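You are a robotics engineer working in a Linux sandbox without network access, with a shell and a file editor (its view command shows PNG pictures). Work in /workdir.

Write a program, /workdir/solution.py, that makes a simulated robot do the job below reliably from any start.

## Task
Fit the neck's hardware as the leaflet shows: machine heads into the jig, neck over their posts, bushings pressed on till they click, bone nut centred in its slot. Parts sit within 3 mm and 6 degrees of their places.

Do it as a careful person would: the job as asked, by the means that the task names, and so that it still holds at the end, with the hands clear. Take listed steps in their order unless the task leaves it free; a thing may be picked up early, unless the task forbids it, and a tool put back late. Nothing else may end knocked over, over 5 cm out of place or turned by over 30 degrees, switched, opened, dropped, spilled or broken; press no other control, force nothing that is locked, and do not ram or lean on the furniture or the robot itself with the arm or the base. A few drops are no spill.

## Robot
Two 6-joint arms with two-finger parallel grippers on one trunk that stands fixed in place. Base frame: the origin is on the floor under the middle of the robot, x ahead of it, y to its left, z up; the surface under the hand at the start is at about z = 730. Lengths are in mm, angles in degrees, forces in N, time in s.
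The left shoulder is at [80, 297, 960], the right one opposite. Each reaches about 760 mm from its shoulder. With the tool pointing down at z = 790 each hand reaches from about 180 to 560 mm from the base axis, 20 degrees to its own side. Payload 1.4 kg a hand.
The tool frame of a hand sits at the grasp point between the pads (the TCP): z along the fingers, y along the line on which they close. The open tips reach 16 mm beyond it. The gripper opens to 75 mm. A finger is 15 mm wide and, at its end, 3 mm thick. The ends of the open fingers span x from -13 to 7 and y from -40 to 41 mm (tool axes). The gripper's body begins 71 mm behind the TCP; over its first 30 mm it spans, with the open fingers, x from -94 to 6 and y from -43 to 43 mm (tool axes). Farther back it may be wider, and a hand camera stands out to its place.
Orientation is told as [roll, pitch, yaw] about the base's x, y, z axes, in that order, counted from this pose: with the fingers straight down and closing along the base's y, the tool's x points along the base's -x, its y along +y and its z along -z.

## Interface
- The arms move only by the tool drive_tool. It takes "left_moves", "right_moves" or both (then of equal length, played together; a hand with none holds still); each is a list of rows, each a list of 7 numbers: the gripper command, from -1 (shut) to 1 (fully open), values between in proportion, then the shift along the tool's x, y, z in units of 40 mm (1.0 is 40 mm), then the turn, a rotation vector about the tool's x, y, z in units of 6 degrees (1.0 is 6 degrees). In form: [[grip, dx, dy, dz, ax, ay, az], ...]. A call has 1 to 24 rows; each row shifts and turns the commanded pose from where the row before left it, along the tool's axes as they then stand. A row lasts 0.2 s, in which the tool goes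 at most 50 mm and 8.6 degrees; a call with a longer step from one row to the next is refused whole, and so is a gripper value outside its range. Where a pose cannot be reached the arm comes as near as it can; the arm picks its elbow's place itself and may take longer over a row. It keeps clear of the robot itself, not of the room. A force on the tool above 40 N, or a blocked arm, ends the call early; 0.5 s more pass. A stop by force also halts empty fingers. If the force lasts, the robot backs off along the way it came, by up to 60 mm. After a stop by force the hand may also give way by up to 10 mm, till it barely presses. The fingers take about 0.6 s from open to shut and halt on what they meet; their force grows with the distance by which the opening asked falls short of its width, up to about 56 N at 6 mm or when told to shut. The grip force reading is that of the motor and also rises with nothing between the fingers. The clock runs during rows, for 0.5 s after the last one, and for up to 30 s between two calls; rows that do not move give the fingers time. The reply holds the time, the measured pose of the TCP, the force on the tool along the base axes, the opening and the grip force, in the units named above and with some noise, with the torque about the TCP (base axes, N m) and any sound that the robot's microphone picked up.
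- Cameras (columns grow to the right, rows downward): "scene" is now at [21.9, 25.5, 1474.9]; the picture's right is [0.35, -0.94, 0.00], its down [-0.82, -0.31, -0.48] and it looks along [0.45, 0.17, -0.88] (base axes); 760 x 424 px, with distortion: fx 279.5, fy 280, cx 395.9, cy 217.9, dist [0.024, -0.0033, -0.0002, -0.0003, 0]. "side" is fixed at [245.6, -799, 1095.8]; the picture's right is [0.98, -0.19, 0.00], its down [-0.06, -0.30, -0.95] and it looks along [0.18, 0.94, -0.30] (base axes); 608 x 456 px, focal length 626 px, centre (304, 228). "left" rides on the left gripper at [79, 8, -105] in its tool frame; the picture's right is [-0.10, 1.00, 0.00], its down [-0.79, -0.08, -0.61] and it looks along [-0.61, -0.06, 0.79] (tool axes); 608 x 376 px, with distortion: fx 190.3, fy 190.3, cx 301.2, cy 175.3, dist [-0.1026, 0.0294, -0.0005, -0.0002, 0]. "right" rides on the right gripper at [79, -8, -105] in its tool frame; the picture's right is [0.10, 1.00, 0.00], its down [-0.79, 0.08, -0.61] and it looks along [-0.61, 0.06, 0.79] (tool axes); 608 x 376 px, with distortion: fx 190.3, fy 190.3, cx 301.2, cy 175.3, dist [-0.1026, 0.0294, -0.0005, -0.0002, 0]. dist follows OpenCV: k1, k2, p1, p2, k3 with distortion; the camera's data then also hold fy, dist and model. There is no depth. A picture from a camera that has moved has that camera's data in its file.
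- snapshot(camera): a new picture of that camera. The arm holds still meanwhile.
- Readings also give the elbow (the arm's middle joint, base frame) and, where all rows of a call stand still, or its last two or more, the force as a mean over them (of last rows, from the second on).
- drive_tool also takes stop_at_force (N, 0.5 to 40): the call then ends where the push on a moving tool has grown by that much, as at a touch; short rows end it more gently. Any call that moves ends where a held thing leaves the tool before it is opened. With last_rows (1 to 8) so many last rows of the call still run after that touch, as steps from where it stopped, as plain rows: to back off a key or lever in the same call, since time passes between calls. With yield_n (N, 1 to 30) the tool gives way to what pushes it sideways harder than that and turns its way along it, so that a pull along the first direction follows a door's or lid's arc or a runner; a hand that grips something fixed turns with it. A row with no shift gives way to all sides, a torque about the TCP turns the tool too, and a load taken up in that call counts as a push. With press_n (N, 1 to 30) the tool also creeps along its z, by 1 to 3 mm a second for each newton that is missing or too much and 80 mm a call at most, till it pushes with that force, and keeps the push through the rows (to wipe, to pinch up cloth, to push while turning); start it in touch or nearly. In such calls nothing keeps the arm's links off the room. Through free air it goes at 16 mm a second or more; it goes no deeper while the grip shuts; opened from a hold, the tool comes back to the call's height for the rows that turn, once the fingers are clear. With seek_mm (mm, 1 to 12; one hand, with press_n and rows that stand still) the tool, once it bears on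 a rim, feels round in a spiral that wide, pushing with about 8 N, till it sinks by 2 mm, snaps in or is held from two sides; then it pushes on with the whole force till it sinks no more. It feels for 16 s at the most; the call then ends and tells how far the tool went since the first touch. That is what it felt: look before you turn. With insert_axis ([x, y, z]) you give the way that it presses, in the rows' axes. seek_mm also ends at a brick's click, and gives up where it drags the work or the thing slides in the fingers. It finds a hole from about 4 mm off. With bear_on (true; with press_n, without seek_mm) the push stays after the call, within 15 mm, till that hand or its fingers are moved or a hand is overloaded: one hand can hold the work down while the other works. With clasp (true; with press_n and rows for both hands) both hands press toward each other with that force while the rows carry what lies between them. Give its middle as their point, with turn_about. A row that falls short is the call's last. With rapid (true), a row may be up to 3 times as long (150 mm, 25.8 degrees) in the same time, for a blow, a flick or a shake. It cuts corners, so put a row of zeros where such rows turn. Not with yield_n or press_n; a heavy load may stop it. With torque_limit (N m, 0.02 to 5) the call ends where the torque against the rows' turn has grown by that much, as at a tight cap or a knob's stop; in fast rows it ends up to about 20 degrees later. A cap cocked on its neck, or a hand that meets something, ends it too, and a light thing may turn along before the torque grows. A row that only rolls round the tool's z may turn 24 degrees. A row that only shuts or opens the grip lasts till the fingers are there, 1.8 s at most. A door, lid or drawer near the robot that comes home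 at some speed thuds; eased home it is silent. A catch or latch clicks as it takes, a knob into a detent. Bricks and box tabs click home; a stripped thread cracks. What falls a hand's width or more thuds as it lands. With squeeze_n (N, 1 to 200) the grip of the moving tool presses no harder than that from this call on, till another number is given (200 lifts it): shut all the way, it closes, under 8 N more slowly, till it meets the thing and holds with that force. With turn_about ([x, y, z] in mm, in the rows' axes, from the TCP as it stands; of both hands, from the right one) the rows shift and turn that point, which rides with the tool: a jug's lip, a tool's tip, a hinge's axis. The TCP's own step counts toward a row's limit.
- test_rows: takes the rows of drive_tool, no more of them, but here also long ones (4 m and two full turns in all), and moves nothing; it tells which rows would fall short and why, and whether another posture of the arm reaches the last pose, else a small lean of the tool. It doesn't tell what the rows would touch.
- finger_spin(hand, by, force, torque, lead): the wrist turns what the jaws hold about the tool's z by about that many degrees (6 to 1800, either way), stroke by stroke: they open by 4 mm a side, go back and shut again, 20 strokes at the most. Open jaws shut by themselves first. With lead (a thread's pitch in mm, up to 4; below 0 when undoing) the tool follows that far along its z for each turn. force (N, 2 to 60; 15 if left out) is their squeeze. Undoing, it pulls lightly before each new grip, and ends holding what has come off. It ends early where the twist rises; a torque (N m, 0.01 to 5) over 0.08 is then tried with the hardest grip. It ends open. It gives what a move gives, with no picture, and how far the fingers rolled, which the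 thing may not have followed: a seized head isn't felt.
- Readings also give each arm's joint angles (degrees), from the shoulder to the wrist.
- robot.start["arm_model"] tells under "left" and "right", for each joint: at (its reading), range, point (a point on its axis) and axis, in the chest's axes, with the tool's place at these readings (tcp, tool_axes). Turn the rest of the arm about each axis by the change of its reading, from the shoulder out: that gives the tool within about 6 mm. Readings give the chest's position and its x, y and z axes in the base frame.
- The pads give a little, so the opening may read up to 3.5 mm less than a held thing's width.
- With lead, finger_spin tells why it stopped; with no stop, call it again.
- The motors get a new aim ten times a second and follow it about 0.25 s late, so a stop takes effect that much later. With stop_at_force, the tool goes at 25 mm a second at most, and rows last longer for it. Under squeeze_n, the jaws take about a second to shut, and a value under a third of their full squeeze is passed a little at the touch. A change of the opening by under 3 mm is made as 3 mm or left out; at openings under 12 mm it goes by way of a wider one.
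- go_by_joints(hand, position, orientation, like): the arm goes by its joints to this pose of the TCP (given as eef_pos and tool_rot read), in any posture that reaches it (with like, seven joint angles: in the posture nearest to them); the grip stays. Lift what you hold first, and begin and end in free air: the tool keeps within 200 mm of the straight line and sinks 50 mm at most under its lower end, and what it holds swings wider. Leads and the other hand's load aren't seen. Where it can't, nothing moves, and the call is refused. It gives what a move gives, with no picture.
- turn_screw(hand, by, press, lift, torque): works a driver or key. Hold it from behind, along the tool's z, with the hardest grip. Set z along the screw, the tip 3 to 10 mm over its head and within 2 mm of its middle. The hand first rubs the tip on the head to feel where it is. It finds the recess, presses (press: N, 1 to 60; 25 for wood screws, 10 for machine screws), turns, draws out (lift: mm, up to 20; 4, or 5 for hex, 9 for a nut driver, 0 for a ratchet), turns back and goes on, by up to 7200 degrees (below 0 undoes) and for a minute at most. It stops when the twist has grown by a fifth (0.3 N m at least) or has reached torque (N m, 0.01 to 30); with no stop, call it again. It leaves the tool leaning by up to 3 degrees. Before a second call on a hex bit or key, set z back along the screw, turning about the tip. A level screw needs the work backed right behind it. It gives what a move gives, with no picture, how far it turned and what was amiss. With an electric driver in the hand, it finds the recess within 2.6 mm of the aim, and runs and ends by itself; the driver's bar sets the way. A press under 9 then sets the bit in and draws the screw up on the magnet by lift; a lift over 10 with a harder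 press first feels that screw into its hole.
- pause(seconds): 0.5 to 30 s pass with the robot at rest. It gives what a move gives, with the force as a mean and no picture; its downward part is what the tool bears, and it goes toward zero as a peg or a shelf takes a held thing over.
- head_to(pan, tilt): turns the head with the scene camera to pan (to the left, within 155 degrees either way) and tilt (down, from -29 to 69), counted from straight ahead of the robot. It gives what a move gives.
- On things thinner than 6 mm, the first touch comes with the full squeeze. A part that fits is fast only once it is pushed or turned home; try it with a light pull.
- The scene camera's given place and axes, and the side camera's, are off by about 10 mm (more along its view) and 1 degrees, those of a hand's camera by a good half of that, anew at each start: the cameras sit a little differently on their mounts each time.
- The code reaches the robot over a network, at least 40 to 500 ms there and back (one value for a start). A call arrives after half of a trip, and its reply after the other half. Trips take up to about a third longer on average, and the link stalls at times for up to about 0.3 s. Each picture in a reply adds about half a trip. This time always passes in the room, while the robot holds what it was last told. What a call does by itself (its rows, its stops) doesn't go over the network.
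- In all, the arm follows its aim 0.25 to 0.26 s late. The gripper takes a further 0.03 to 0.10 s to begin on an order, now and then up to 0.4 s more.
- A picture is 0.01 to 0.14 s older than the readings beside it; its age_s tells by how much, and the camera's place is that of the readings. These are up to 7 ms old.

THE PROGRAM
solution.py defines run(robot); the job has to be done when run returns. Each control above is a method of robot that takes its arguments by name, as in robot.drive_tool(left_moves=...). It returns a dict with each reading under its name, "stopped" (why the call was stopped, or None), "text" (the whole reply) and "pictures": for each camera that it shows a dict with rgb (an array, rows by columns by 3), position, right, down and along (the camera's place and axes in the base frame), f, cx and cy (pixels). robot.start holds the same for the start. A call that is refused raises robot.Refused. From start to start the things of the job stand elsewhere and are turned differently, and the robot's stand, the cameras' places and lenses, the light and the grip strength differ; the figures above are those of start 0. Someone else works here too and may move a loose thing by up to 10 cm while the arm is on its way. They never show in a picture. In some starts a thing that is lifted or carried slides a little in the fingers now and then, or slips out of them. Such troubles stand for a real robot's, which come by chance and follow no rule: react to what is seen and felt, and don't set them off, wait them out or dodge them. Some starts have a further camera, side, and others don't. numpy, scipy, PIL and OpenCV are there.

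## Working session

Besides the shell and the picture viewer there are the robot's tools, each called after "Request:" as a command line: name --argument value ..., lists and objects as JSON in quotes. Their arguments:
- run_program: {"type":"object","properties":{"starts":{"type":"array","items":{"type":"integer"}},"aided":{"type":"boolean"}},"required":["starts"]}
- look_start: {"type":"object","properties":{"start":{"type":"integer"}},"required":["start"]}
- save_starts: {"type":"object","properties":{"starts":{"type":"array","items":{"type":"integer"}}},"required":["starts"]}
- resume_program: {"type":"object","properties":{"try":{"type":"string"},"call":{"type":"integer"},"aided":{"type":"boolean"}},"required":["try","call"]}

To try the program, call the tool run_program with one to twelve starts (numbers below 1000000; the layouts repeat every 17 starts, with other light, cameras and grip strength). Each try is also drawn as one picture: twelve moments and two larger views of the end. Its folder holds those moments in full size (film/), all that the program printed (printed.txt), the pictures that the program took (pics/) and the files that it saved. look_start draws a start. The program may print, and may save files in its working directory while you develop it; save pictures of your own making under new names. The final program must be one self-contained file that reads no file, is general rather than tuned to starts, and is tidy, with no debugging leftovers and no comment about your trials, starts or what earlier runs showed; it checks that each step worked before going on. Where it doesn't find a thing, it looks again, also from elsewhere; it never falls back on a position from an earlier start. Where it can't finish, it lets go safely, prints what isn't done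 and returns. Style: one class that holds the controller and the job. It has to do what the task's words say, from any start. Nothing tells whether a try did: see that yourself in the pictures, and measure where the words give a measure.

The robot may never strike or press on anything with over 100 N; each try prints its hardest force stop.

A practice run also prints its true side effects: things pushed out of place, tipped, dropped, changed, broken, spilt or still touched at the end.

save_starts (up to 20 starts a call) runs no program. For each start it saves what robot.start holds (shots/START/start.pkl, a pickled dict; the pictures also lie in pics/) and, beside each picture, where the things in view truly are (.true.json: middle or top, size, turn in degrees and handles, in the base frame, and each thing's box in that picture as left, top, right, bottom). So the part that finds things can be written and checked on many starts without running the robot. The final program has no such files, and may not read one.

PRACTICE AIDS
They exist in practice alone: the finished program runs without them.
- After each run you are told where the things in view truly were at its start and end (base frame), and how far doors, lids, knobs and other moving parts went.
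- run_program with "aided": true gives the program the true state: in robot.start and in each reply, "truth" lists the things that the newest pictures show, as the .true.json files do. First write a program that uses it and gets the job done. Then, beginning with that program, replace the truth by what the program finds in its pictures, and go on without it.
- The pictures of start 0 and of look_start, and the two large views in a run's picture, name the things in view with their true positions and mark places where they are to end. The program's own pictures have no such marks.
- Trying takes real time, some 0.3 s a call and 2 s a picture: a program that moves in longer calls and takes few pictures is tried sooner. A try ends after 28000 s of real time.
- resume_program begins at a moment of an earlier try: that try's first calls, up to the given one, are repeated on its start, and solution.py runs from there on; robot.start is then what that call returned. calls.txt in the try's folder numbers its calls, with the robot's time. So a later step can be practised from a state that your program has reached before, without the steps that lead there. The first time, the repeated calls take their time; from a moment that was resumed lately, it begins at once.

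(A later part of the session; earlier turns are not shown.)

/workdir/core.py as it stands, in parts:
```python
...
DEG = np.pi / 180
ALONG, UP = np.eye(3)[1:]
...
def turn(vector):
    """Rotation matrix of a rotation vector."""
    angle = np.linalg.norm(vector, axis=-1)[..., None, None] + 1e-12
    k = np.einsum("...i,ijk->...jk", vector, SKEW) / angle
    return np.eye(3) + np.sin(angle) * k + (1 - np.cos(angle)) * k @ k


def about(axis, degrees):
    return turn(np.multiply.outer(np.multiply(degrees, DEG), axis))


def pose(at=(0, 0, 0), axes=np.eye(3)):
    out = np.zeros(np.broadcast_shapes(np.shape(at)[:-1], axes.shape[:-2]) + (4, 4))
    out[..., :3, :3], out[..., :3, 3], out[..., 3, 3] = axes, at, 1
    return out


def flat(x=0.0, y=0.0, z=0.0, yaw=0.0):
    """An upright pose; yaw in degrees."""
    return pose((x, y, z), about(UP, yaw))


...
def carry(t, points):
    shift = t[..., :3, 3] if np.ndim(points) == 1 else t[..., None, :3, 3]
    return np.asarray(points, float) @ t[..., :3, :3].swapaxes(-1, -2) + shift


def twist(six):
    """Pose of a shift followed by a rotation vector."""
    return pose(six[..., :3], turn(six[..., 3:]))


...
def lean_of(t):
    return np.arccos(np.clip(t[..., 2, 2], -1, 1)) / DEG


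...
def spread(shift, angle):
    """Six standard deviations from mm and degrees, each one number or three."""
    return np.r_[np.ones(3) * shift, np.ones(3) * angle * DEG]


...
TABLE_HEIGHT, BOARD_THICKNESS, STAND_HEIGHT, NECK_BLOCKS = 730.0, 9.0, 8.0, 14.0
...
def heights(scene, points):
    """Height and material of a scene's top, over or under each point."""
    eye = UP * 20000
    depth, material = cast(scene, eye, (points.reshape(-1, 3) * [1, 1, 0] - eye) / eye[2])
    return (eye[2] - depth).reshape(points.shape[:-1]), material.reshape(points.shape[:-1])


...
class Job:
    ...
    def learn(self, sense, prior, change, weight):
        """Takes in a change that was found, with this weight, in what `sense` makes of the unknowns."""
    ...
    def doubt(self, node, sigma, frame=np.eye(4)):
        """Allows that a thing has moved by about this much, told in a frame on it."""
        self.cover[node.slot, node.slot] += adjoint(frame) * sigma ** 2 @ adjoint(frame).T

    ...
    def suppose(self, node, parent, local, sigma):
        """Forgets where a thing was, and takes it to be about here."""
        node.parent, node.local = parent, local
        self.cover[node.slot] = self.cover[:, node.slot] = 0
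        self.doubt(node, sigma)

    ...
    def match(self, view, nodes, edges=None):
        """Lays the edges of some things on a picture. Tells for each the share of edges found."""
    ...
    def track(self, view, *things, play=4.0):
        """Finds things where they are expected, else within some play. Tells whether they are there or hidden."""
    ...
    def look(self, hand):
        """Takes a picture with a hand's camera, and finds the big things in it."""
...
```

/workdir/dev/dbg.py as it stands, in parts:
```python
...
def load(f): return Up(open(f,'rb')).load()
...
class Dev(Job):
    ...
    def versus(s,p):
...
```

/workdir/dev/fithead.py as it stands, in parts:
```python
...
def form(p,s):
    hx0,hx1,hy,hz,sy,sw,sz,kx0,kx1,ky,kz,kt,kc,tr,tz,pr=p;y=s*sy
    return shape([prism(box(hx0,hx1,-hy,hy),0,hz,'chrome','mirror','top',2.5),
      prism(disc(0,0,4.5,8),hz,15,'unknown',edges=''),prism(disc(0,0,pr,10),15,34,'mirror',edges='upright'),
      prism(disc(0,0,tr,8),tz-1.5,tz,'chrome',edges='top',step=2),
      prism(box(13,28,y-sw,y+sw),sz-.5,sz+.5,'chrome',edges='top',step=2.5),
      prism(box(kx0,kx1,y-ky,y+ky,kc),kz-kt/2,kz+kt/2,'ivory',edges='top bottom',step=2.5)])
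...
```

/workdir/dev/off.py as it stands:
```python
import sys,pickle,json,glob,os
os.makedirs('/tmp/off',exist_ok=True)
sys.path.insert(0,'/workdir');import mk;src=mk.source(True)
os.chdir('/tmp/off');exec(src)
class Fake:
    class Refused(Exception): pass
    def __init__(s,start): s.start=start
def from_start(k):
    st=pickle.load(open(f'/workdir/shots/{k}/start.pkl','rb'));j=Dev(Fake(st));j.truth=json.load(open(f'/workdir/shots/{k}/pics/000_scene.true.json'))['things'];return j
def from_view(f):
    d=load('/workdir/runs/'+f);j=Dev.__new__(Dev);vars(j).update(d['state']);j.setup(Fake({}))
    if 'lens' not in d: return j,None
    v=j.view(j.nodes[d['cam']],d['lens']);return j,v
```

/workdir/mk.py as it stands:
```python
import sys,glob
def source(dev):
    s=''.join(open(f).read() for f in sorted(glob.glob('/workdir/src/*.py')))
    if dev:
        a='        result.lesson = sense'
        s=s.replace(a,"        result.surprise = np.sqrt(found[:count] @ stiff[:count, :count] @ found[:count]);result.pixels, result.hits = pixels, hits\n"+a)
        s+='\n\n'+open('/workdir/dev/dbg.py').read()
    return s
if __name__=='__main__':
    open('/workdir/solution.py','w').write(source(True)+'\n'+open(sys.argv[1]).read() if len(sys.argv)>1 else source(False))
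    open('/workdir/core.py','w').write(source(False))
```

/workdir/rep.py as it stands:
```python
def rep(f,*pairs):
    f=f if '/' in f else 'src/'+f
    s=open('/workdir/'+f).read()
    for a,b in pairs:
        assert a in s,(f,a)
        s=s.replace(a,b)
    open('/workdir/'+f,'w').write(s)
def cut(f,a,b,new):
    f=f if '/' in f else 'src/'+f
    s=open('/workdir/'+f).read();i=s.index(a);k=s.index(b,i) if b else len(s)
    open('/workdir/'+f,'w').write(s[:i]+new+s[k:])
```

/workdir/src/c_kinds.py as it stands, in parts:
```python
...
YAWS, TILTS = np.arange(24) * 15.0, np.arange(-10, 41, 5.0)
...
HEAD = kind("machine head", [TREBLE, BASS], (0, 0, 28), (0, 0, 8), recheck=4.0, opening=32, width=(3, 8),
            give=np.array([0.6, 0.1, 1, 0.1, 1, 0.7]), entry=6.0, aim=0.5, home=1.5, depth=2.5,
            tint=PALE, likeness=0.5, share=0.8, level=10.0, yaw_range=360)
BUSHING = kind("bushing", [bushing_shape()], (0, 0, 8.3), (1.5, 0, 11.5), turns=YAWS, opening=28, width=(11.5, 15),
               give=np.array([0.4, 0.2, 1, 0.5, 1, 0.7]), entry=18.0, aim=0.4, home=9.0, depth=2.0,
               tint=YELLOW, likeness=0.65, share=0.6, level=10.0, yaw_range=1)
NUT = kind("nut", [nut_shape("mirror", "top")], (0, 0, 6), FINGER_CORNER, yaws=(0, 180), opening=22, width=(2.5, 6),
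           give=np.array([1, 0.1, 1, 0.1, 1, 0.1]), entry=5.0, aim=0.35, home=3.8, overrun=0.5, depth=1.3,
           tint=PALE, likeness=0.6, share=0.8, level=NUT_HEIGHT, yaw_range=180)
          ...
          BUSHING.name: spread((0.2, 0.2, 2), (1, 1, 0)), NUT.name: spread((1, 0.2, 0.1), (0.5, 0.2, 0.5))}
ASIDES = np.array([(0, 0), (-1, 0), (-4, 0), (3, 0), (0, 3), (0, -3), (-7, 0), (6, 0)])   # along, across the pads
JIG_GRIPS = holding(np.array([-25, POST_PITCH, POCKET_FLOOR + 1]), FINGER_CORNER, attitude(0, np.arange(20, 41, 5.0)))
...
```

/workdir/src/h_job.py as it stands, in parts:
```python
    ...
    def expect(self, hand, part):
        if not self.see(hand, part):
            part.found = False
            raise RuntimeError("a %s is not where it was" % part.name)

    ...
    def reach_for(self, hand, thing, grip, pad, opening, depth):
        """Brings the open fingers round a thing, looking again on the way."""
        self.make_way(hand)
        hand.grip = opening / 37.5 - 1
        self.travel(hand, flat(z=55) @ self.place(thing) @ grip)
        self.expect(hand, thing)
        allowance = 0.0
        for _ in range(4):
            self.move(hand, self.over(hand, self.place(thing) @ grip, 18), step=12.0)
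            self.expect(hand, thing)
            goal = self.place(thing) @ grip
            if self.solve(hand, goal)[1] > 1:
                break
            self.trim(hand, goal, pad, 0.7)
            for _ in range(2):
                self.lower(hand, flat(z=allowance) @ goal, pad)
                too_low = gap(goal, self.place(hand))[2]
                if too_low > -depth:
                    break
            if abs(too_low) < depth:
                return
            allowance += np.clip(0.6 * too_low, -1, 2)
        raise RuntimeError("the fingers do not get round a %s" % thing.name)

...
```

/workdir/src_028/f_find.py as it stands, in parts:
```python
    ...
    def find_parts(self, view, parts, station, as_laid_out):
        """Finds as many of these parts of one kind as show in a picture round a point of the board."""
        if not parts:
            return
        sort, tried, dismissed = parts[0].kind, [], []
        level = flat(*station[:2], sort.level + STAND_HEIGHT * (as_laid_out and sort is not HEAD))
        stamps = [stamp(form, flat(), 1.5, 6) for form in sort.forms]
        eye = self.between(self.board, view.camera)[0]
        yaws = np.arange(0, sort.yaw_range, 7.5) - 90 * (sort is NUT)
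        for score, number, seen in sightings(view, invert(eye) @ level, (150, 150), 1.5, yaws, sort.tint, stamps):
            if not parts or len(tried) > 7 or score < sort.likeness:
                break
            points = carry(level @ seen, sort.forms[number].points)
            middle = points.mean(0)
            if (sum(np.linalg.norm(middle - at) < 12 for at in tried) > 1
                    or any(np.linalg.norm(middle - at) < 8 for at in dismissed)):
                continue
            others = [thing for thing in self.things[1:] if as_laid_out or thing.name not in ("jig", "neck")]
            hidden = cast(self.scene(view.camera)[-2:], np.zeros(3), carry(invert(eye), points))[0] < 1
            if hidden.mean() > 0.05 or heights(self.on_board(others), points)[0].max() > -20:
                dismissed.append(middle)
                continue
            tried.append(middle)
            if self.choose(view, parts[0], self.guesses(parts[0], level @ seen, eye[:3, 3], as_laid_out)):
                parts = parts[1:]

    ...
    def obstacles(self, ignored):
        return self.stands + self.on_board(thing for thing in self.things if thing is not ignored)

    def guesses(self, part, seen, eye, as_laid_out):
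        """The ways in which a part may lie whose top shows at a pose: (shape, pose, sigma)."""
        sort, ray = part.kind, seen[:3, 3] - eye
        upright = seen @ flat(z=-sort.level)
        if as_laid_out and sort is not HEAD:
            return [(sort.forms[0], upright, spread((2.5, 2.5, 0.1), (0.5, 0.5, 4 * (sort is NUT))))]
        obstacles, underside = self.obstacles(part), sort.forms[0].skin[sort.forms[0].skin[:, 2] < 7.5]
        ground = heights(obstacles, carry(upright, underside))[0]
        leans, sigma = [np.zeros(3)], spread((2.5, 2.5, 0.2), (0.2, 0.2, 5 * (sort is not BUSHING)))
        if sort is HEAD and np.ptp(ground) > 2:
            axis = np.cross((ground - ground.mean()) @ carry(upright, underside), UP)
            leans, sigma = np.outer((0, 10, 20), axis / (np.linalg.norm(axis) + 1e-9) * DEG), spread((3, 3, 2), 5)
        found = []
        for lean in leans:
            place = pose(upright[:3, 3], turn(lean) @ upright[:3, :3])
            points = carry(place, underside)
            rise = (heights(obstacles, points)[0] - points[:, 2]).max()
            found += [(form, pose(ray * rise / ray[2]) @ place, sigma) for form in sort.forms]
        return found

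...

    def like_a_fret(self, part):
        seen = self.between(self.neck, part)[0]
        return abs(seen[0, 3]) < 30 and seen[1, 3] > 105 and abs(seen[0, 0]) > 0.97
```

```bash
cd /workdir && cp -r src src_033 && python - <<'E'
from rep import *
cut('f_find.py','    def guesses(','    def like_a_fret','''    def ground_under(self, part, place):
        """Points of a part's underside at a pose on the board, and the height of what lies under each."""
        points = carry(place, part.form.skin[part.form.skin[:, 2] < 7.5])
        return points, np.maximum(heights(self.obstacles(part), points)[0], -BOARD_THICKNESS)

    def guesses(self, part, seen, eye, as_laid_out):
        """The ways in which a part may lie whose top shows at a pose: (shape, pose, sigma)."""
        sort, ray = part.kind, seen[:3, 3] - eye
        upright = seen @ flat(z=-sort.level)
        if as_laid_out and sort is not HEAD:
            return [(sort.forms[0], upright, spread((2.5, 2.5, 0.1), (0.5, 0.5, 4 * (sort is NUT))))]
        points, ground = self.ground_under(part, upright)
        leans, sigma = [np.zeros(3)], spread((2.5, 2.5, 0.2), (0.2, 0.2, 5 * (sort is not BUSHING)))
        if sort is HEAD and np.ptp(ground) > 2:
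            axis = np.cross((ground - ground.mean()) @ points, UP)
            leans, sigma = np.outer((0, 10, 20), axis / (np.linalg.norm(axis) + 1e-9) * DEG), LEANING
        found = []
        for lean in leans:
            place = pose(upright[:3, 3], turn(lean) @ upright[:3, :3])
            points, ground = self.ground_under(part, place)
            rise = (ground - points[:, 2]).max()
            found += [(form, pose(ray * rise / ray[2]) @ place, sigma) for form in sort.forms]
        return found

    def choose(self, view, part, guesses, least_share):
        """Takes the guess that fits a picture best as a part's place, if it fits well enough."""
        def tried(form, place, sigma):
            part.form = form
            self.suppose(part, self.board, place, np.zeros(6))
            self.doubt(part, sigma, pose(form.points.mean(0)))
            return self.match(view, [part])

        results = [tried(*guess) for guess in guesses]
        scores = [result.share[0] * result.length[0] ** 0.4 * (result.share[0] > least_share) for result in results]
        best = int(np.argmax(scores))
        part.found = scores[best] > 0 and results[best].length[0] > 20
        if part.found:
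            self.learn(*tried(*guesses[best]).lesson)
            part.found = not (part is self.nut and self.like_a_fret(part))
        return part.found

    def find_lean(self, hand, head):
        """Tries leans to all sides for a head on uneven ground, whose post shows well only from near."""
        if head.parent is self.board and np.ptp(self.ground_under(head, head.local)[1]) > 2:
            places = head.local @ flat(8, 0, 9) @ pose(axes=turn(LEANS)) @ flat(-8, 0, -9)
            if not self.choose(self.look(hand), head, [(head.form, place, LEANING) for place in places], 0.5):
                raise RuntimeError("a leaning machine head is not where it was")

''')
rep('f_find.py',('''            if self.choose(view, parts[0], self.guesses(parts[0], level @ seen, eye[:3, 3], as_laid_out)):
''','''            guesses = self.guesses(parts[0], level @ seen, eye[:3, 3], as_laid_out)
            if self.choose(view, parts[0], guesses, sort.share):
'''))
rep('h_job.py',('''        self.expect(hand, thing)
        allowance = 0.0
''','''        self.expect(hand, thing)
        if thing.name == HEAD.name:
            self.find_lean(hand, thing)
        allowance = 0.0
'''))
rep('c_kinds.py',('''ASIDES = ''','''LEANING = spread((3, 3, 2), 5)
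LEANS = np.vstack([np.zeros(3), about(UP, YAWS[::4]) @ ALONG * 12, about(UP, YAWS[::2]) @ ALONG * 24]) * DEG
ASIDES = '''))
E
cat > /tmp/l4.py <<'E'
exec(open('/workdir/dev/off.py').read())
import sys
S=sorted(pickle.load(open('/tmp/leanset.pkl','rb')),key=lambda s:s[-1])[int(sys.argv[1])::2]
for run,n,sv,views,true in S:
    j,v=from_view(f'{run}/im/{views[0]:03d}.pkl');p=j.nodes[n];a=lean_of(p.local)
    j.track(v,j.board,j.jig,j.neck);j.track(v,p);b=lean_of(p.local);e0=j.versus(p).split('true')[0];z0=p.local[:2,2].round(2)
    j.look=lambda hand:v
    t=time.time()
    try: j.find_lean(None,p)
    except RuntimeError as e: print(e)
    print(run,'true',true,'found %.0f look %.0f ring %.0f'%(a,b,lean_of(p.local)),z0,p.local[:2,2].round(2),e0,j.versus(p).split('true')[0],'%.1fs'%(time.time()-t))
E
(python /tmp/l4.py 0 > /tmp/o0 & python /tmp/l4.py 1 > /tmp/o1; wait); cat /tmp/o0 /tmp/o1 | sort -k3 -n
```

```text
026_start21 true 9 found 9 look 9 ring 12 [ 0.11 -0.11] [ 0.17 -0.12] err [-0.3  0.5  0.1]  err [ 0.5  0.3 -0.2]  4.0s
027_start38 true 9 found 10 look 9 ring 8 [ 0.1  -0.11] [-0.04 -0.14] err [-0.7  0.5  0.1]  err [-1.8  1.1 -0.6]  4.6s
028_start55 true 9 found 9 look 8 ring 9 [ 0.1  -0.11] [ 0.07 -0.14] err [-0.6  0.6  0.1]  err [-0.7  0.4  0. ]  4.5s
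033_start72 true 9 found 9 look 9 ring 15 [ 0.11 -0.1 ] [ 0.25 -0.07] err [-0.5  0.4  0.2]  err [ 1.2  1.9 -1.5]  5.0s
026_start33 true 10 found 10 look 10 ring 11 [ 0.02 -0.16] [ 0.02 -0.18] err [-0.2  0.9  0.5]  err [0.2 0.9 0.1]  4.4s
028_start50 true 10 found 10 look 9 ring 12 [ 0.01 -0.16] [ 0.04 -0.2 ] err [0.2 1.1 0.1]  err [ 1.   1.2 -1.1]  4.7s
026_start25 true 16 found 13 look 14 ring 16 [ 0.07 -0.23] [-0.01 -0.27] err [0.9 1.2 0.2]  err [ 0.4  1.  -0.2]  4.5s
028_start59 true 16 found 14 look 15 ring 16 [ 0.11 -0.24] [-0.01 -0.28] err [ 1.4  1.6 -0.6]  err [ 0.4  1.6 -1.1]  4.5s
033_start76 true 16 found 17 look 17 ring 17 [ 0.07 -0.28] [ 0.04 -0.3 ] err [ 1.4  1.1 -0.5]  err [ 1.3  1.5 -1. ]  4.8s
026_start29 true 17 found 15 look 16 ring 15 [-0.   -0.27] [-0.03 -0.25] err [0.3 0.7 0.6]  err [ 0.5  0.8 -0.1]  4.2s
028_start46 true 17 found 18 look 17 ring 17 [ 0.01 -0.29] [ 0.02 -0.3 ] err [ 1.1  0.6 -1.4]  err [ 1.7  0.4 -2.2]  3.1s
033_start80 true 17 found 17 look 17 ring 6 [ 0.   -0.29] [ 0.02 -0.1 ] err [ 0.8  0.6 -0.9]  err [ 1.2  2.8 -0.3]  3.8s
027_start34 true 18 found 17 look 17 ring 17 [ 0.22 -0.2 ] [ 0.22 -0.2 ] err [-0.3  0.4 -0.5]  err [-0.3  0.4 -0.5]  0.0s
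028_start51 true 18 found 14 look 14 ring 14 [ 0.19 -0.15] [ 0.19 -0.15] err [ 0.1  0.6 -3.1]  err [ 0.1  0.6 -3.1]  0.0s
026_start23 true 20 found 20 look 20 ring 16 [-0.02 -0.34] [-0.02 -0.28] err [-0.1  1.1 -0.7]  err [ 0.1  1.4 -1.1]  3.6s
027_start40 true 20 found 20 look 20 ring 18 [ 0.   -0.35] [ 0.04 -0.3 ] err [ 0.   0.3 -0.9]  err [ 0.7  0.9 -1. ]  3.4s
033_start74 true 20 found 20 look 19 ring 18 [-0.01 -0.33] [-0.07 -0.3 ] err [ 0.8 -0.2 -2.3]  err [ 0.7 -0.4 -3.2]  4.3s
026_start26 true 21 found 22 look 21 ring 19 [ 0.03 -0.36] [ 0.05 -0.32] err [ 0.9  0.3 -0.8]  err [ 0.9  0.5 -0.8]  4.0s
026_start31 true 21 found 21 look 21 ring 18 [-0.02 -0.36] [ 0.02 -0.31] err [-0.2  0.2 -0.1]  err [ 0.2  0.5 -0.5]  4.4s
027_start43 true 21 found 17 look 18 ring 20 [-0.07 -0.3 ] [-0.08 -0.34] err [-0.1  0.8 -0.3]  err [ 0.5  0.1 -2.1]  4.3s
028_start48 true 21 found 16 look 17 ring 18 [-0.06 -0.29] [-0.01 -0.3 ] err [-0.7  0.8  0.5]  err [ 0.   0.7 -0. ]  4.5s
033_start77 true 21 found 19 look 19 ring 17 [-0.01 -0.33] [-0.07 -0.29] err [ 0.5  0.8 -0.3]  err [-0.   0.8 -1. ]  4.4s
033_start82 true 21 found 18 look 18 ring 20 [-0.06 -0.3 ] [-0.07 -0.34] err [-0.4  1.  -0.6]  err [-0.7  0.2 -1.1]  3.7s
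028_start52 true 22 found 18 look 19 ring 20 [-0.03 -0.32] [ 0.   -0.35] err [0.7 0.6 0.5]  err [ 1.2  0.1 -0.3]  3.4s
027_start35 true 23 found 17 look 19 ring 18 [-0.03 -0.32] [ 0.02 -0.31] err [0.5 0.7 0.4]  err [1.  0.5 0. ]  3.7s
026_start21 true 28 found 5 look 9 ring 28 [-0.02 -0.16] [-0.23 -0.41] err [2.  3.  0.2]  err [-0.2  0.2 -0.3]  2.9s
027_start38 true 28 found 1 look 9 ring 30 [-0.03 -0.16] [-0.23 -0.44] err [1.2 2.4 2.1]  err [-0.3 -0.3  0.2]  3.5s
028_start55 true 28 found 1 look 9 ring 29 [-0.04 -0.16] [-0.23 -0.44] err [1.2 2.3 2.4]  err [-0.2 -0.2  0.2]  3.3s
033_start72 true 28 found 4 look 8 ring 28 [-0.01 -0.13] [-0.21 -0.42] err [2.1 3.3 0.3]  err [ 0.   0.4 -0.2]  1.7s
```

```bash
cd /workdir && cat > /tmp/l5.py <<'E'
exec(open('/workdir/dev/off.py').read())
import sys
S=sorted(pickle.load(open('/tmp/leanset.pkl','rb')),key=lambda s:s[-1])[int(sys.argv[1])::2]
for run,n,sv,views,true in S:
    j,v=from_view(f'{run}/im/{views[0]:03d}.pkl');p=j.nodes[n];a=lean_of(p.local)
    j.track(v,j.board,j.jig,j.neck);j.track(v,p);b=lean_of(p.local)
    r0=j.match(v,[p]);loc=p.local
    res=[]
    for place,sg in [(loc,spread(1,1))]+[(q,LEANING) for q in loc @ flat(8, 0, 9) @ pose(axes=turn(LEANS)) @ flat(-8, 0, -9)]:
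        j.suppose(p,j.board,place,np.zeros(6));j.doubt(p,sg,pose(p.form.points.mean(0)))
        r=j.match(v,[p]);res.append((r.share[0],r.length[0],lean_of(place@twist(r.lesson[2]))))
    k=max(res[1:],key=lambda x:x[0]*x[1]**.4);k2=max(res[1:],key=lambda x:x[0]*x[1])
    print(run,'true',true,'now %.0f: %.2f %.0f'%(b,r0.share[0],r0.length[0]),'| tight %.2f %.0f %.0f'%res[0],'| best %.2f %.0f %.0f'%k,'ratio %.2f %.2f'%(k[0]*k[1]**.4/(res[0][0]*res[0][1]**.4),k2[0]*k2[1]/(res[0][0]*res[0][1])))
E
(python /tmp/l5.py 0 > /tmp/o0 & python /tmp/l5.py 1 > /tmp/o1; wait); cat /tmp/o0 /tmp/o1 | sort -k3 -n
```

```text
026_start21 true 9 now 9: 0.97 117 | tight 0.97 114 9 | best 0.98 104 12 ratio 0.97 0.93
027_start38 true 9 now 9: 0.94 113 | tight 0.94 113 8 | best 0.92 126 8 ratio 1.02 1.09
028_start55 true 9 now 8: 0.97 115 | tight 0.97 115 8 | best 0.98 111 9 ratio 1.00 1.11
033_start72 true 9 now 9: 0.99 110 | tight 0.97 112 8 | best 0.96 120 15 ratio 1.02 1.06
026_start33 true 10 now 10: 0.94 121 | tight 0.94 121 10 | best 0.98 121 11 ratio 1.03 1.03
028_start50 true 10 now 9: 0.93 133 | tight 0.93 132 9 | best 0.98 137 12 ratio 1.07 1.09
026_start25 true 16 now 14: 0.91 123 | tight 0.92 123 14 | best 1.00 123 16 ratio 1.09 1.09
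028_start59 true 16 now 15: 0.94 117 | tight 0.93 117 15 | best 0.96 125 16 ratio 1.06 1.10
033_start76 true 16 now 17: 0.91 116 | tight 0.91 116 17 | best 0.94 117 17 ratio 1.03 1.04
026_start29 true 17 now 16: 0.89 102 | tight 0.88 102 16 | best 0.90 104 15 ratio 1.03 1.04
028_start46 true 17 now 17: 0.93 98 | tight 0.92 98 17 | best 0.94 96 17 ratio 1.01 1.00
033_start80 true 17 now 17: 0.86 106 | tight 0.84 106 17 | best 0.87 110 6 ratio 1.04 1.07
027_start34 true 18 now 17: 0.93 76 | tight 0.93 76 17 | best 0.93 86 23 ratio 1.05 1.18
028_start51 true 18 now 14: 0.84 79 | tight 0.85 79 14 | best 0.82 96 20 ratio 1.05 1.18
026_start23 true 20 now 20: 0.71 101 | tight 0.71 101 20 | best 0.76 100 16 ratio 1.07 1.06
027_start40 true 20 now 20: 0.77 97 | tight 0.75 97 20 | best 0.79 98 18 ratio 1.05 1.06
033_start74 true 20 now 19: 0.75 95 | tight 0.76 95 19 | best 0.81 94 18 ratio 1.06 1.05
026_start26 true 21 now 21: 0.77 97 | tight 0.79 96 21 | best 0.81 95 19 ratio 1.02 1.04
026_start31 true 21 now 21: 0.75 94 | tight 0.75 94 21 | best 0.83 95 18 ratio 1.11 1.11
027_start43 true 21 now 18: 0.85 108 | tight 0.88 108 18 | best 0.88 108 20 ratio 1.00 1.00
028_start48 true 21 now 17: 0.69 98 | tight 0.68 98 18 | best 0.70 96 18 ratio 1.03 1.01
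033_start77 true 21 now 19: 0.77 98 | tight 0.76 98 19 | best 0.77 101 17 ratio 1.03 1.04
033_start82 true 21 now 18: 0.74 94 | tight 0.74 95 18 | best 0.75 94 20 ratio 1.00 1.00
028_start52 true 22 now 19: 0.81 90 | tight 0.81 90 19 | best 0.80 88 20 ratio 0.98 0.99
027_start35 true 23 now 19: 0.74 94 | tight 0.79 92 19 | best 0.81 93 18 ratio 1.03 1.04
026_start21 true 28 now 9: 0.88 122 | tight 0.85 119 10 | best 1.00 155 28 ratio 1.31 1.53
027_start38 true 28 now 9: 0.87 132 | tight 0.87 130 10 | best 0.99 187 30 ratio 1.33 1.65
028_start55 true 28 now 9: 0.91 142 | tight 0.90 142 10 | best 0.97 194 29 ratio 1.23 1.48
033_start72 true 28 now 8: 0.82 144 | tight 0.81 126 8 | best 1.00 180 28 ratio 1.42 1.76
```

```bash
cd /workdir && python - <<'E'
from rep import *
rep('f_find.py',('''    def choose(self, view, part, guesses, least_share):
        """Takes the guess that fits a picture best as a part's place, if it fits well enough."""
''','''    def choose(self, view, part, guesses, least_share, favour_first=1.0):
        """Takes the guess that fits a picture best as a part's place, if it fits well enough."""
'''),('''        best = int(np.argmax(scores))
''','''        scores[0] *= favour_first
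        best = int(np.argmax(scores))
'''),('''            if not self.choose(self.look(hand), head, [(head.form, place, LEANING) for place in places], 0.5):
''','''            guesses = [(head.form, head.local, spread(1, 1))] + [(head.form, place, LEANING) for place in places]
            if not self.choose(self.look(hand), head, guesses, 0.5, favour_first=1.17):
'''))
rep('c_kinds.py',('''LEANS = np.vstack([np.zeros(3), about(UP, YAWS[::4]) @ ALONG * 12, about(UP, YAWS[::2]) @ ALONG * 24]) * DEG''','''LEANS = np.vstack([about(UP, YAWS[::4]) @ ALONG * 12, about(UP, YAWS[::2]) @ ALONG * 24]) * DEG'''))
E
(python /tmp/l4.py 0 > /tmp/o0 & python /tmp/l4.py 1 > /tmp/o1; wait); cat /tmp/o0 /tmp/o1 | sort -k3 -n | cut -c1-150; python mk.py dev/y2.py
```

```text
026_start21 true 9 found 9 look 9 ring 9 [ 0.11 -0.11] [ 0.11 -0.11] err [-0.3  0.5  0.1]  err [-0.3  0.7 -0.1]  4.4s
027_start38 true 9 found 10 look 9 ring 8 [ 0.1  -0.11] [ 0.09 -0.11] err [-0.7  0.5  0.1]  err [-0.6  0.7 -0. ]  4.5s
028_start55 true 9 found 9 look 8 ring 8 [ 0.1  -0.11] [ 0.09 -0.11] err [-0.6  0.6  0.1]  err [-0.5  0.7 -0. ]  4.6s
033_start72 true 9 found 9 look 9 ring 8 [ 0.11 -0.1 ] [ 0.11 -0.1 ] err [-0.5  0.4  0.2]  err [-0.4  0.6  0.1]  4.5s
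026_start33 true 10 found 10 look 10 ring 10 [ 0.02 -0.16] [ 0.02 -0.16] err [-0.2  0.9  0.5]  err [0.  1.  0.3]  4.5s
028_start50 true 10 found 10 look 9 ring 9 [ 0.01 -0.16] [ 0.01 -0.16] err [0.2 1.1 0.1]  err [ 0.4  1.3 -0.2]  4.3s
026_start25 true 16 found 13 look 14 ring 14 [ 0.07 -0.23] [ 0.06 -0.24] err [0.9 1.2 0.2]  err [0.9 1.1 0.2]  4.8s
028_start59 true 16 found 14 look 15 ring 15 [ 0.11 -0.24] [ 0.1  -0.24] err [ 1.4  1.6 -0.6]  err [ 1.3  1.7 -0.7]  4.1s
033_start76 true 16 found 17 look 17 ring 17 [ 0.07 -0.28] [ 0.08 -0.28] err [ 1.4  1.1 -0.5]  err [ 1.4  1.2 -0.5]  4.4s
026_start29 true 17 found 15 look 16 ring 16 [-0.   -0.27] [-0.   -0.27] err [0.3 0.7 0.6]  err [0.4 0.5 0.3]  4.3s
028_start46 true 17 found 18 look 17 ring 17 [ 0.01 -0.29] [ 0.01 -0.29] err [ 1.1  0.6 -1.4]  err [ 1.2  0.5 -1.4]  4.0s
033_start80 true 17 found 17 look 17 ring 17 [ 0.   -0.29] [ 0.   -0.29] err [ 0.8  0.6 -0.9]  err [ 1.   0.5 -0.7]  4.5s
027_start34 true 18 found 17 look 17 ring 17 [ 0.22 -0.2 ] [ 0.22 -0.2 ] err [-0.3  0.4 -0.5]  err [-0.3  0.4 -0.5]  0.0s
028_start51 true 18 found 14 look 14 ring 14 [ 0.19 -0.15] [ 0.19 -0.15] err [ 0.1  0.6 -3.1]  err [ 0.1  0.6 -3.1]  0.0s
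026_start23 true 20 found 20 look 20 ring 20 [-0.02 -0.34] [-0.01 -0.33] err [-0.1  1.1 -0.7]  err [-0.1  0.9 -0.7]  3.6s
027_start40 true 20 found 20 look 20 ring 20 [ 0.   -0.35] [ 0.01 -0.34] err [ 0.   0.3 -0.9]  err [ 0.2  0.5 -0.8]  3.9s
033_start74 true 20 found 20 look 19 ring 19 [-0.01 -0.33] [-0.01 -0.33] err [ 0.8 -0.2 -2.3]  err [ 0.9 -0.5 -2.2]  4.2s
026_start26 true 21 found 22 look 21 ring 21 [ 0.03 -0.36] [ 0.03 -0.36] err [ 0.9  0.3 -0.8]  err [ 0.7  0.1 -0.7]  3.9s
026_start31 true 21 found 21 look 21 ring 21 [-0.02 -0.36] [-0.02 -0.36] err [-0.2  0.2 -0.1]  err [-0.1  0.1 -0.2]  4.0s
027_start43 true 21 found 17 look 18 ring 18 [-0.07 -0.3 ] [-0.07 -0.3 ] err [-0.1  0.8 -0.3]  err [ 0.   0.6 -0.6]  4.5s
028_start48 true 21 found 16 look 17 ring 18 [-0.06 -0.29] [-0.06 -0.29] err [-0.7  0.8  0.5]  err [-0.6  0.7  0.3]  4.4s
033_start77 true 21 found 19 look 19 ring 19 [-0.01 -0.33] [-0.   -0.33] err [ 0.5  0.8 -0.3]  err [ 0.4  0.6 -0.5]  4.1s
033_start82 true 21 found 18 look 18 ring 18 [-0.06 -0.3 ] [-0.06 -0.3 ] err [-0.4  1.  -0.6]  err [-0.5  0.9 -0.6]  3.9s
028_start52 true 22 found 18 look 19 ring 19 [-0.03 -0.32] [-0.03 -0.33] err [0.7 0.6 0.5]  err [0.7 0.4 0.3]  3.6s
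027_start35 true 23 found 17 look 19 ring 19 [-0.03 -0.32] [-0.04 -0.32] err [0.5 0.7 0.4]  err [0.5 0.4 0.1]  3.8s
026_start21 true 28 found 5 look 9 ring 28 [-0.02 -0.16] [-0.23 -0.41] err [2.  3.  0.2]  err [-0.2  0.2 -0.3]  4.0s
027_start38 true 28 found 1 look 9 ring 30 [-0.03 -0.16] [-0.23 -0.44] err [1.2 2.4 2.1]  err [-0.3 -0.3  0.2]  4.4s
028_start55 true 28 found 1 look 9 ring 29 [-0.04 -0.16] [-0.23 -0.44] err [1.2 2.3 2.4]  err [-0.2 -0.2  0.2]  4.2s
033_start72 true 28 found 4 look 8 ring 28 [-0.01 -0.13] [-0.21 -0.42] err [2.1 3.3 0.3]  err [ 0.   0.4 -0.2]  2.9s
```

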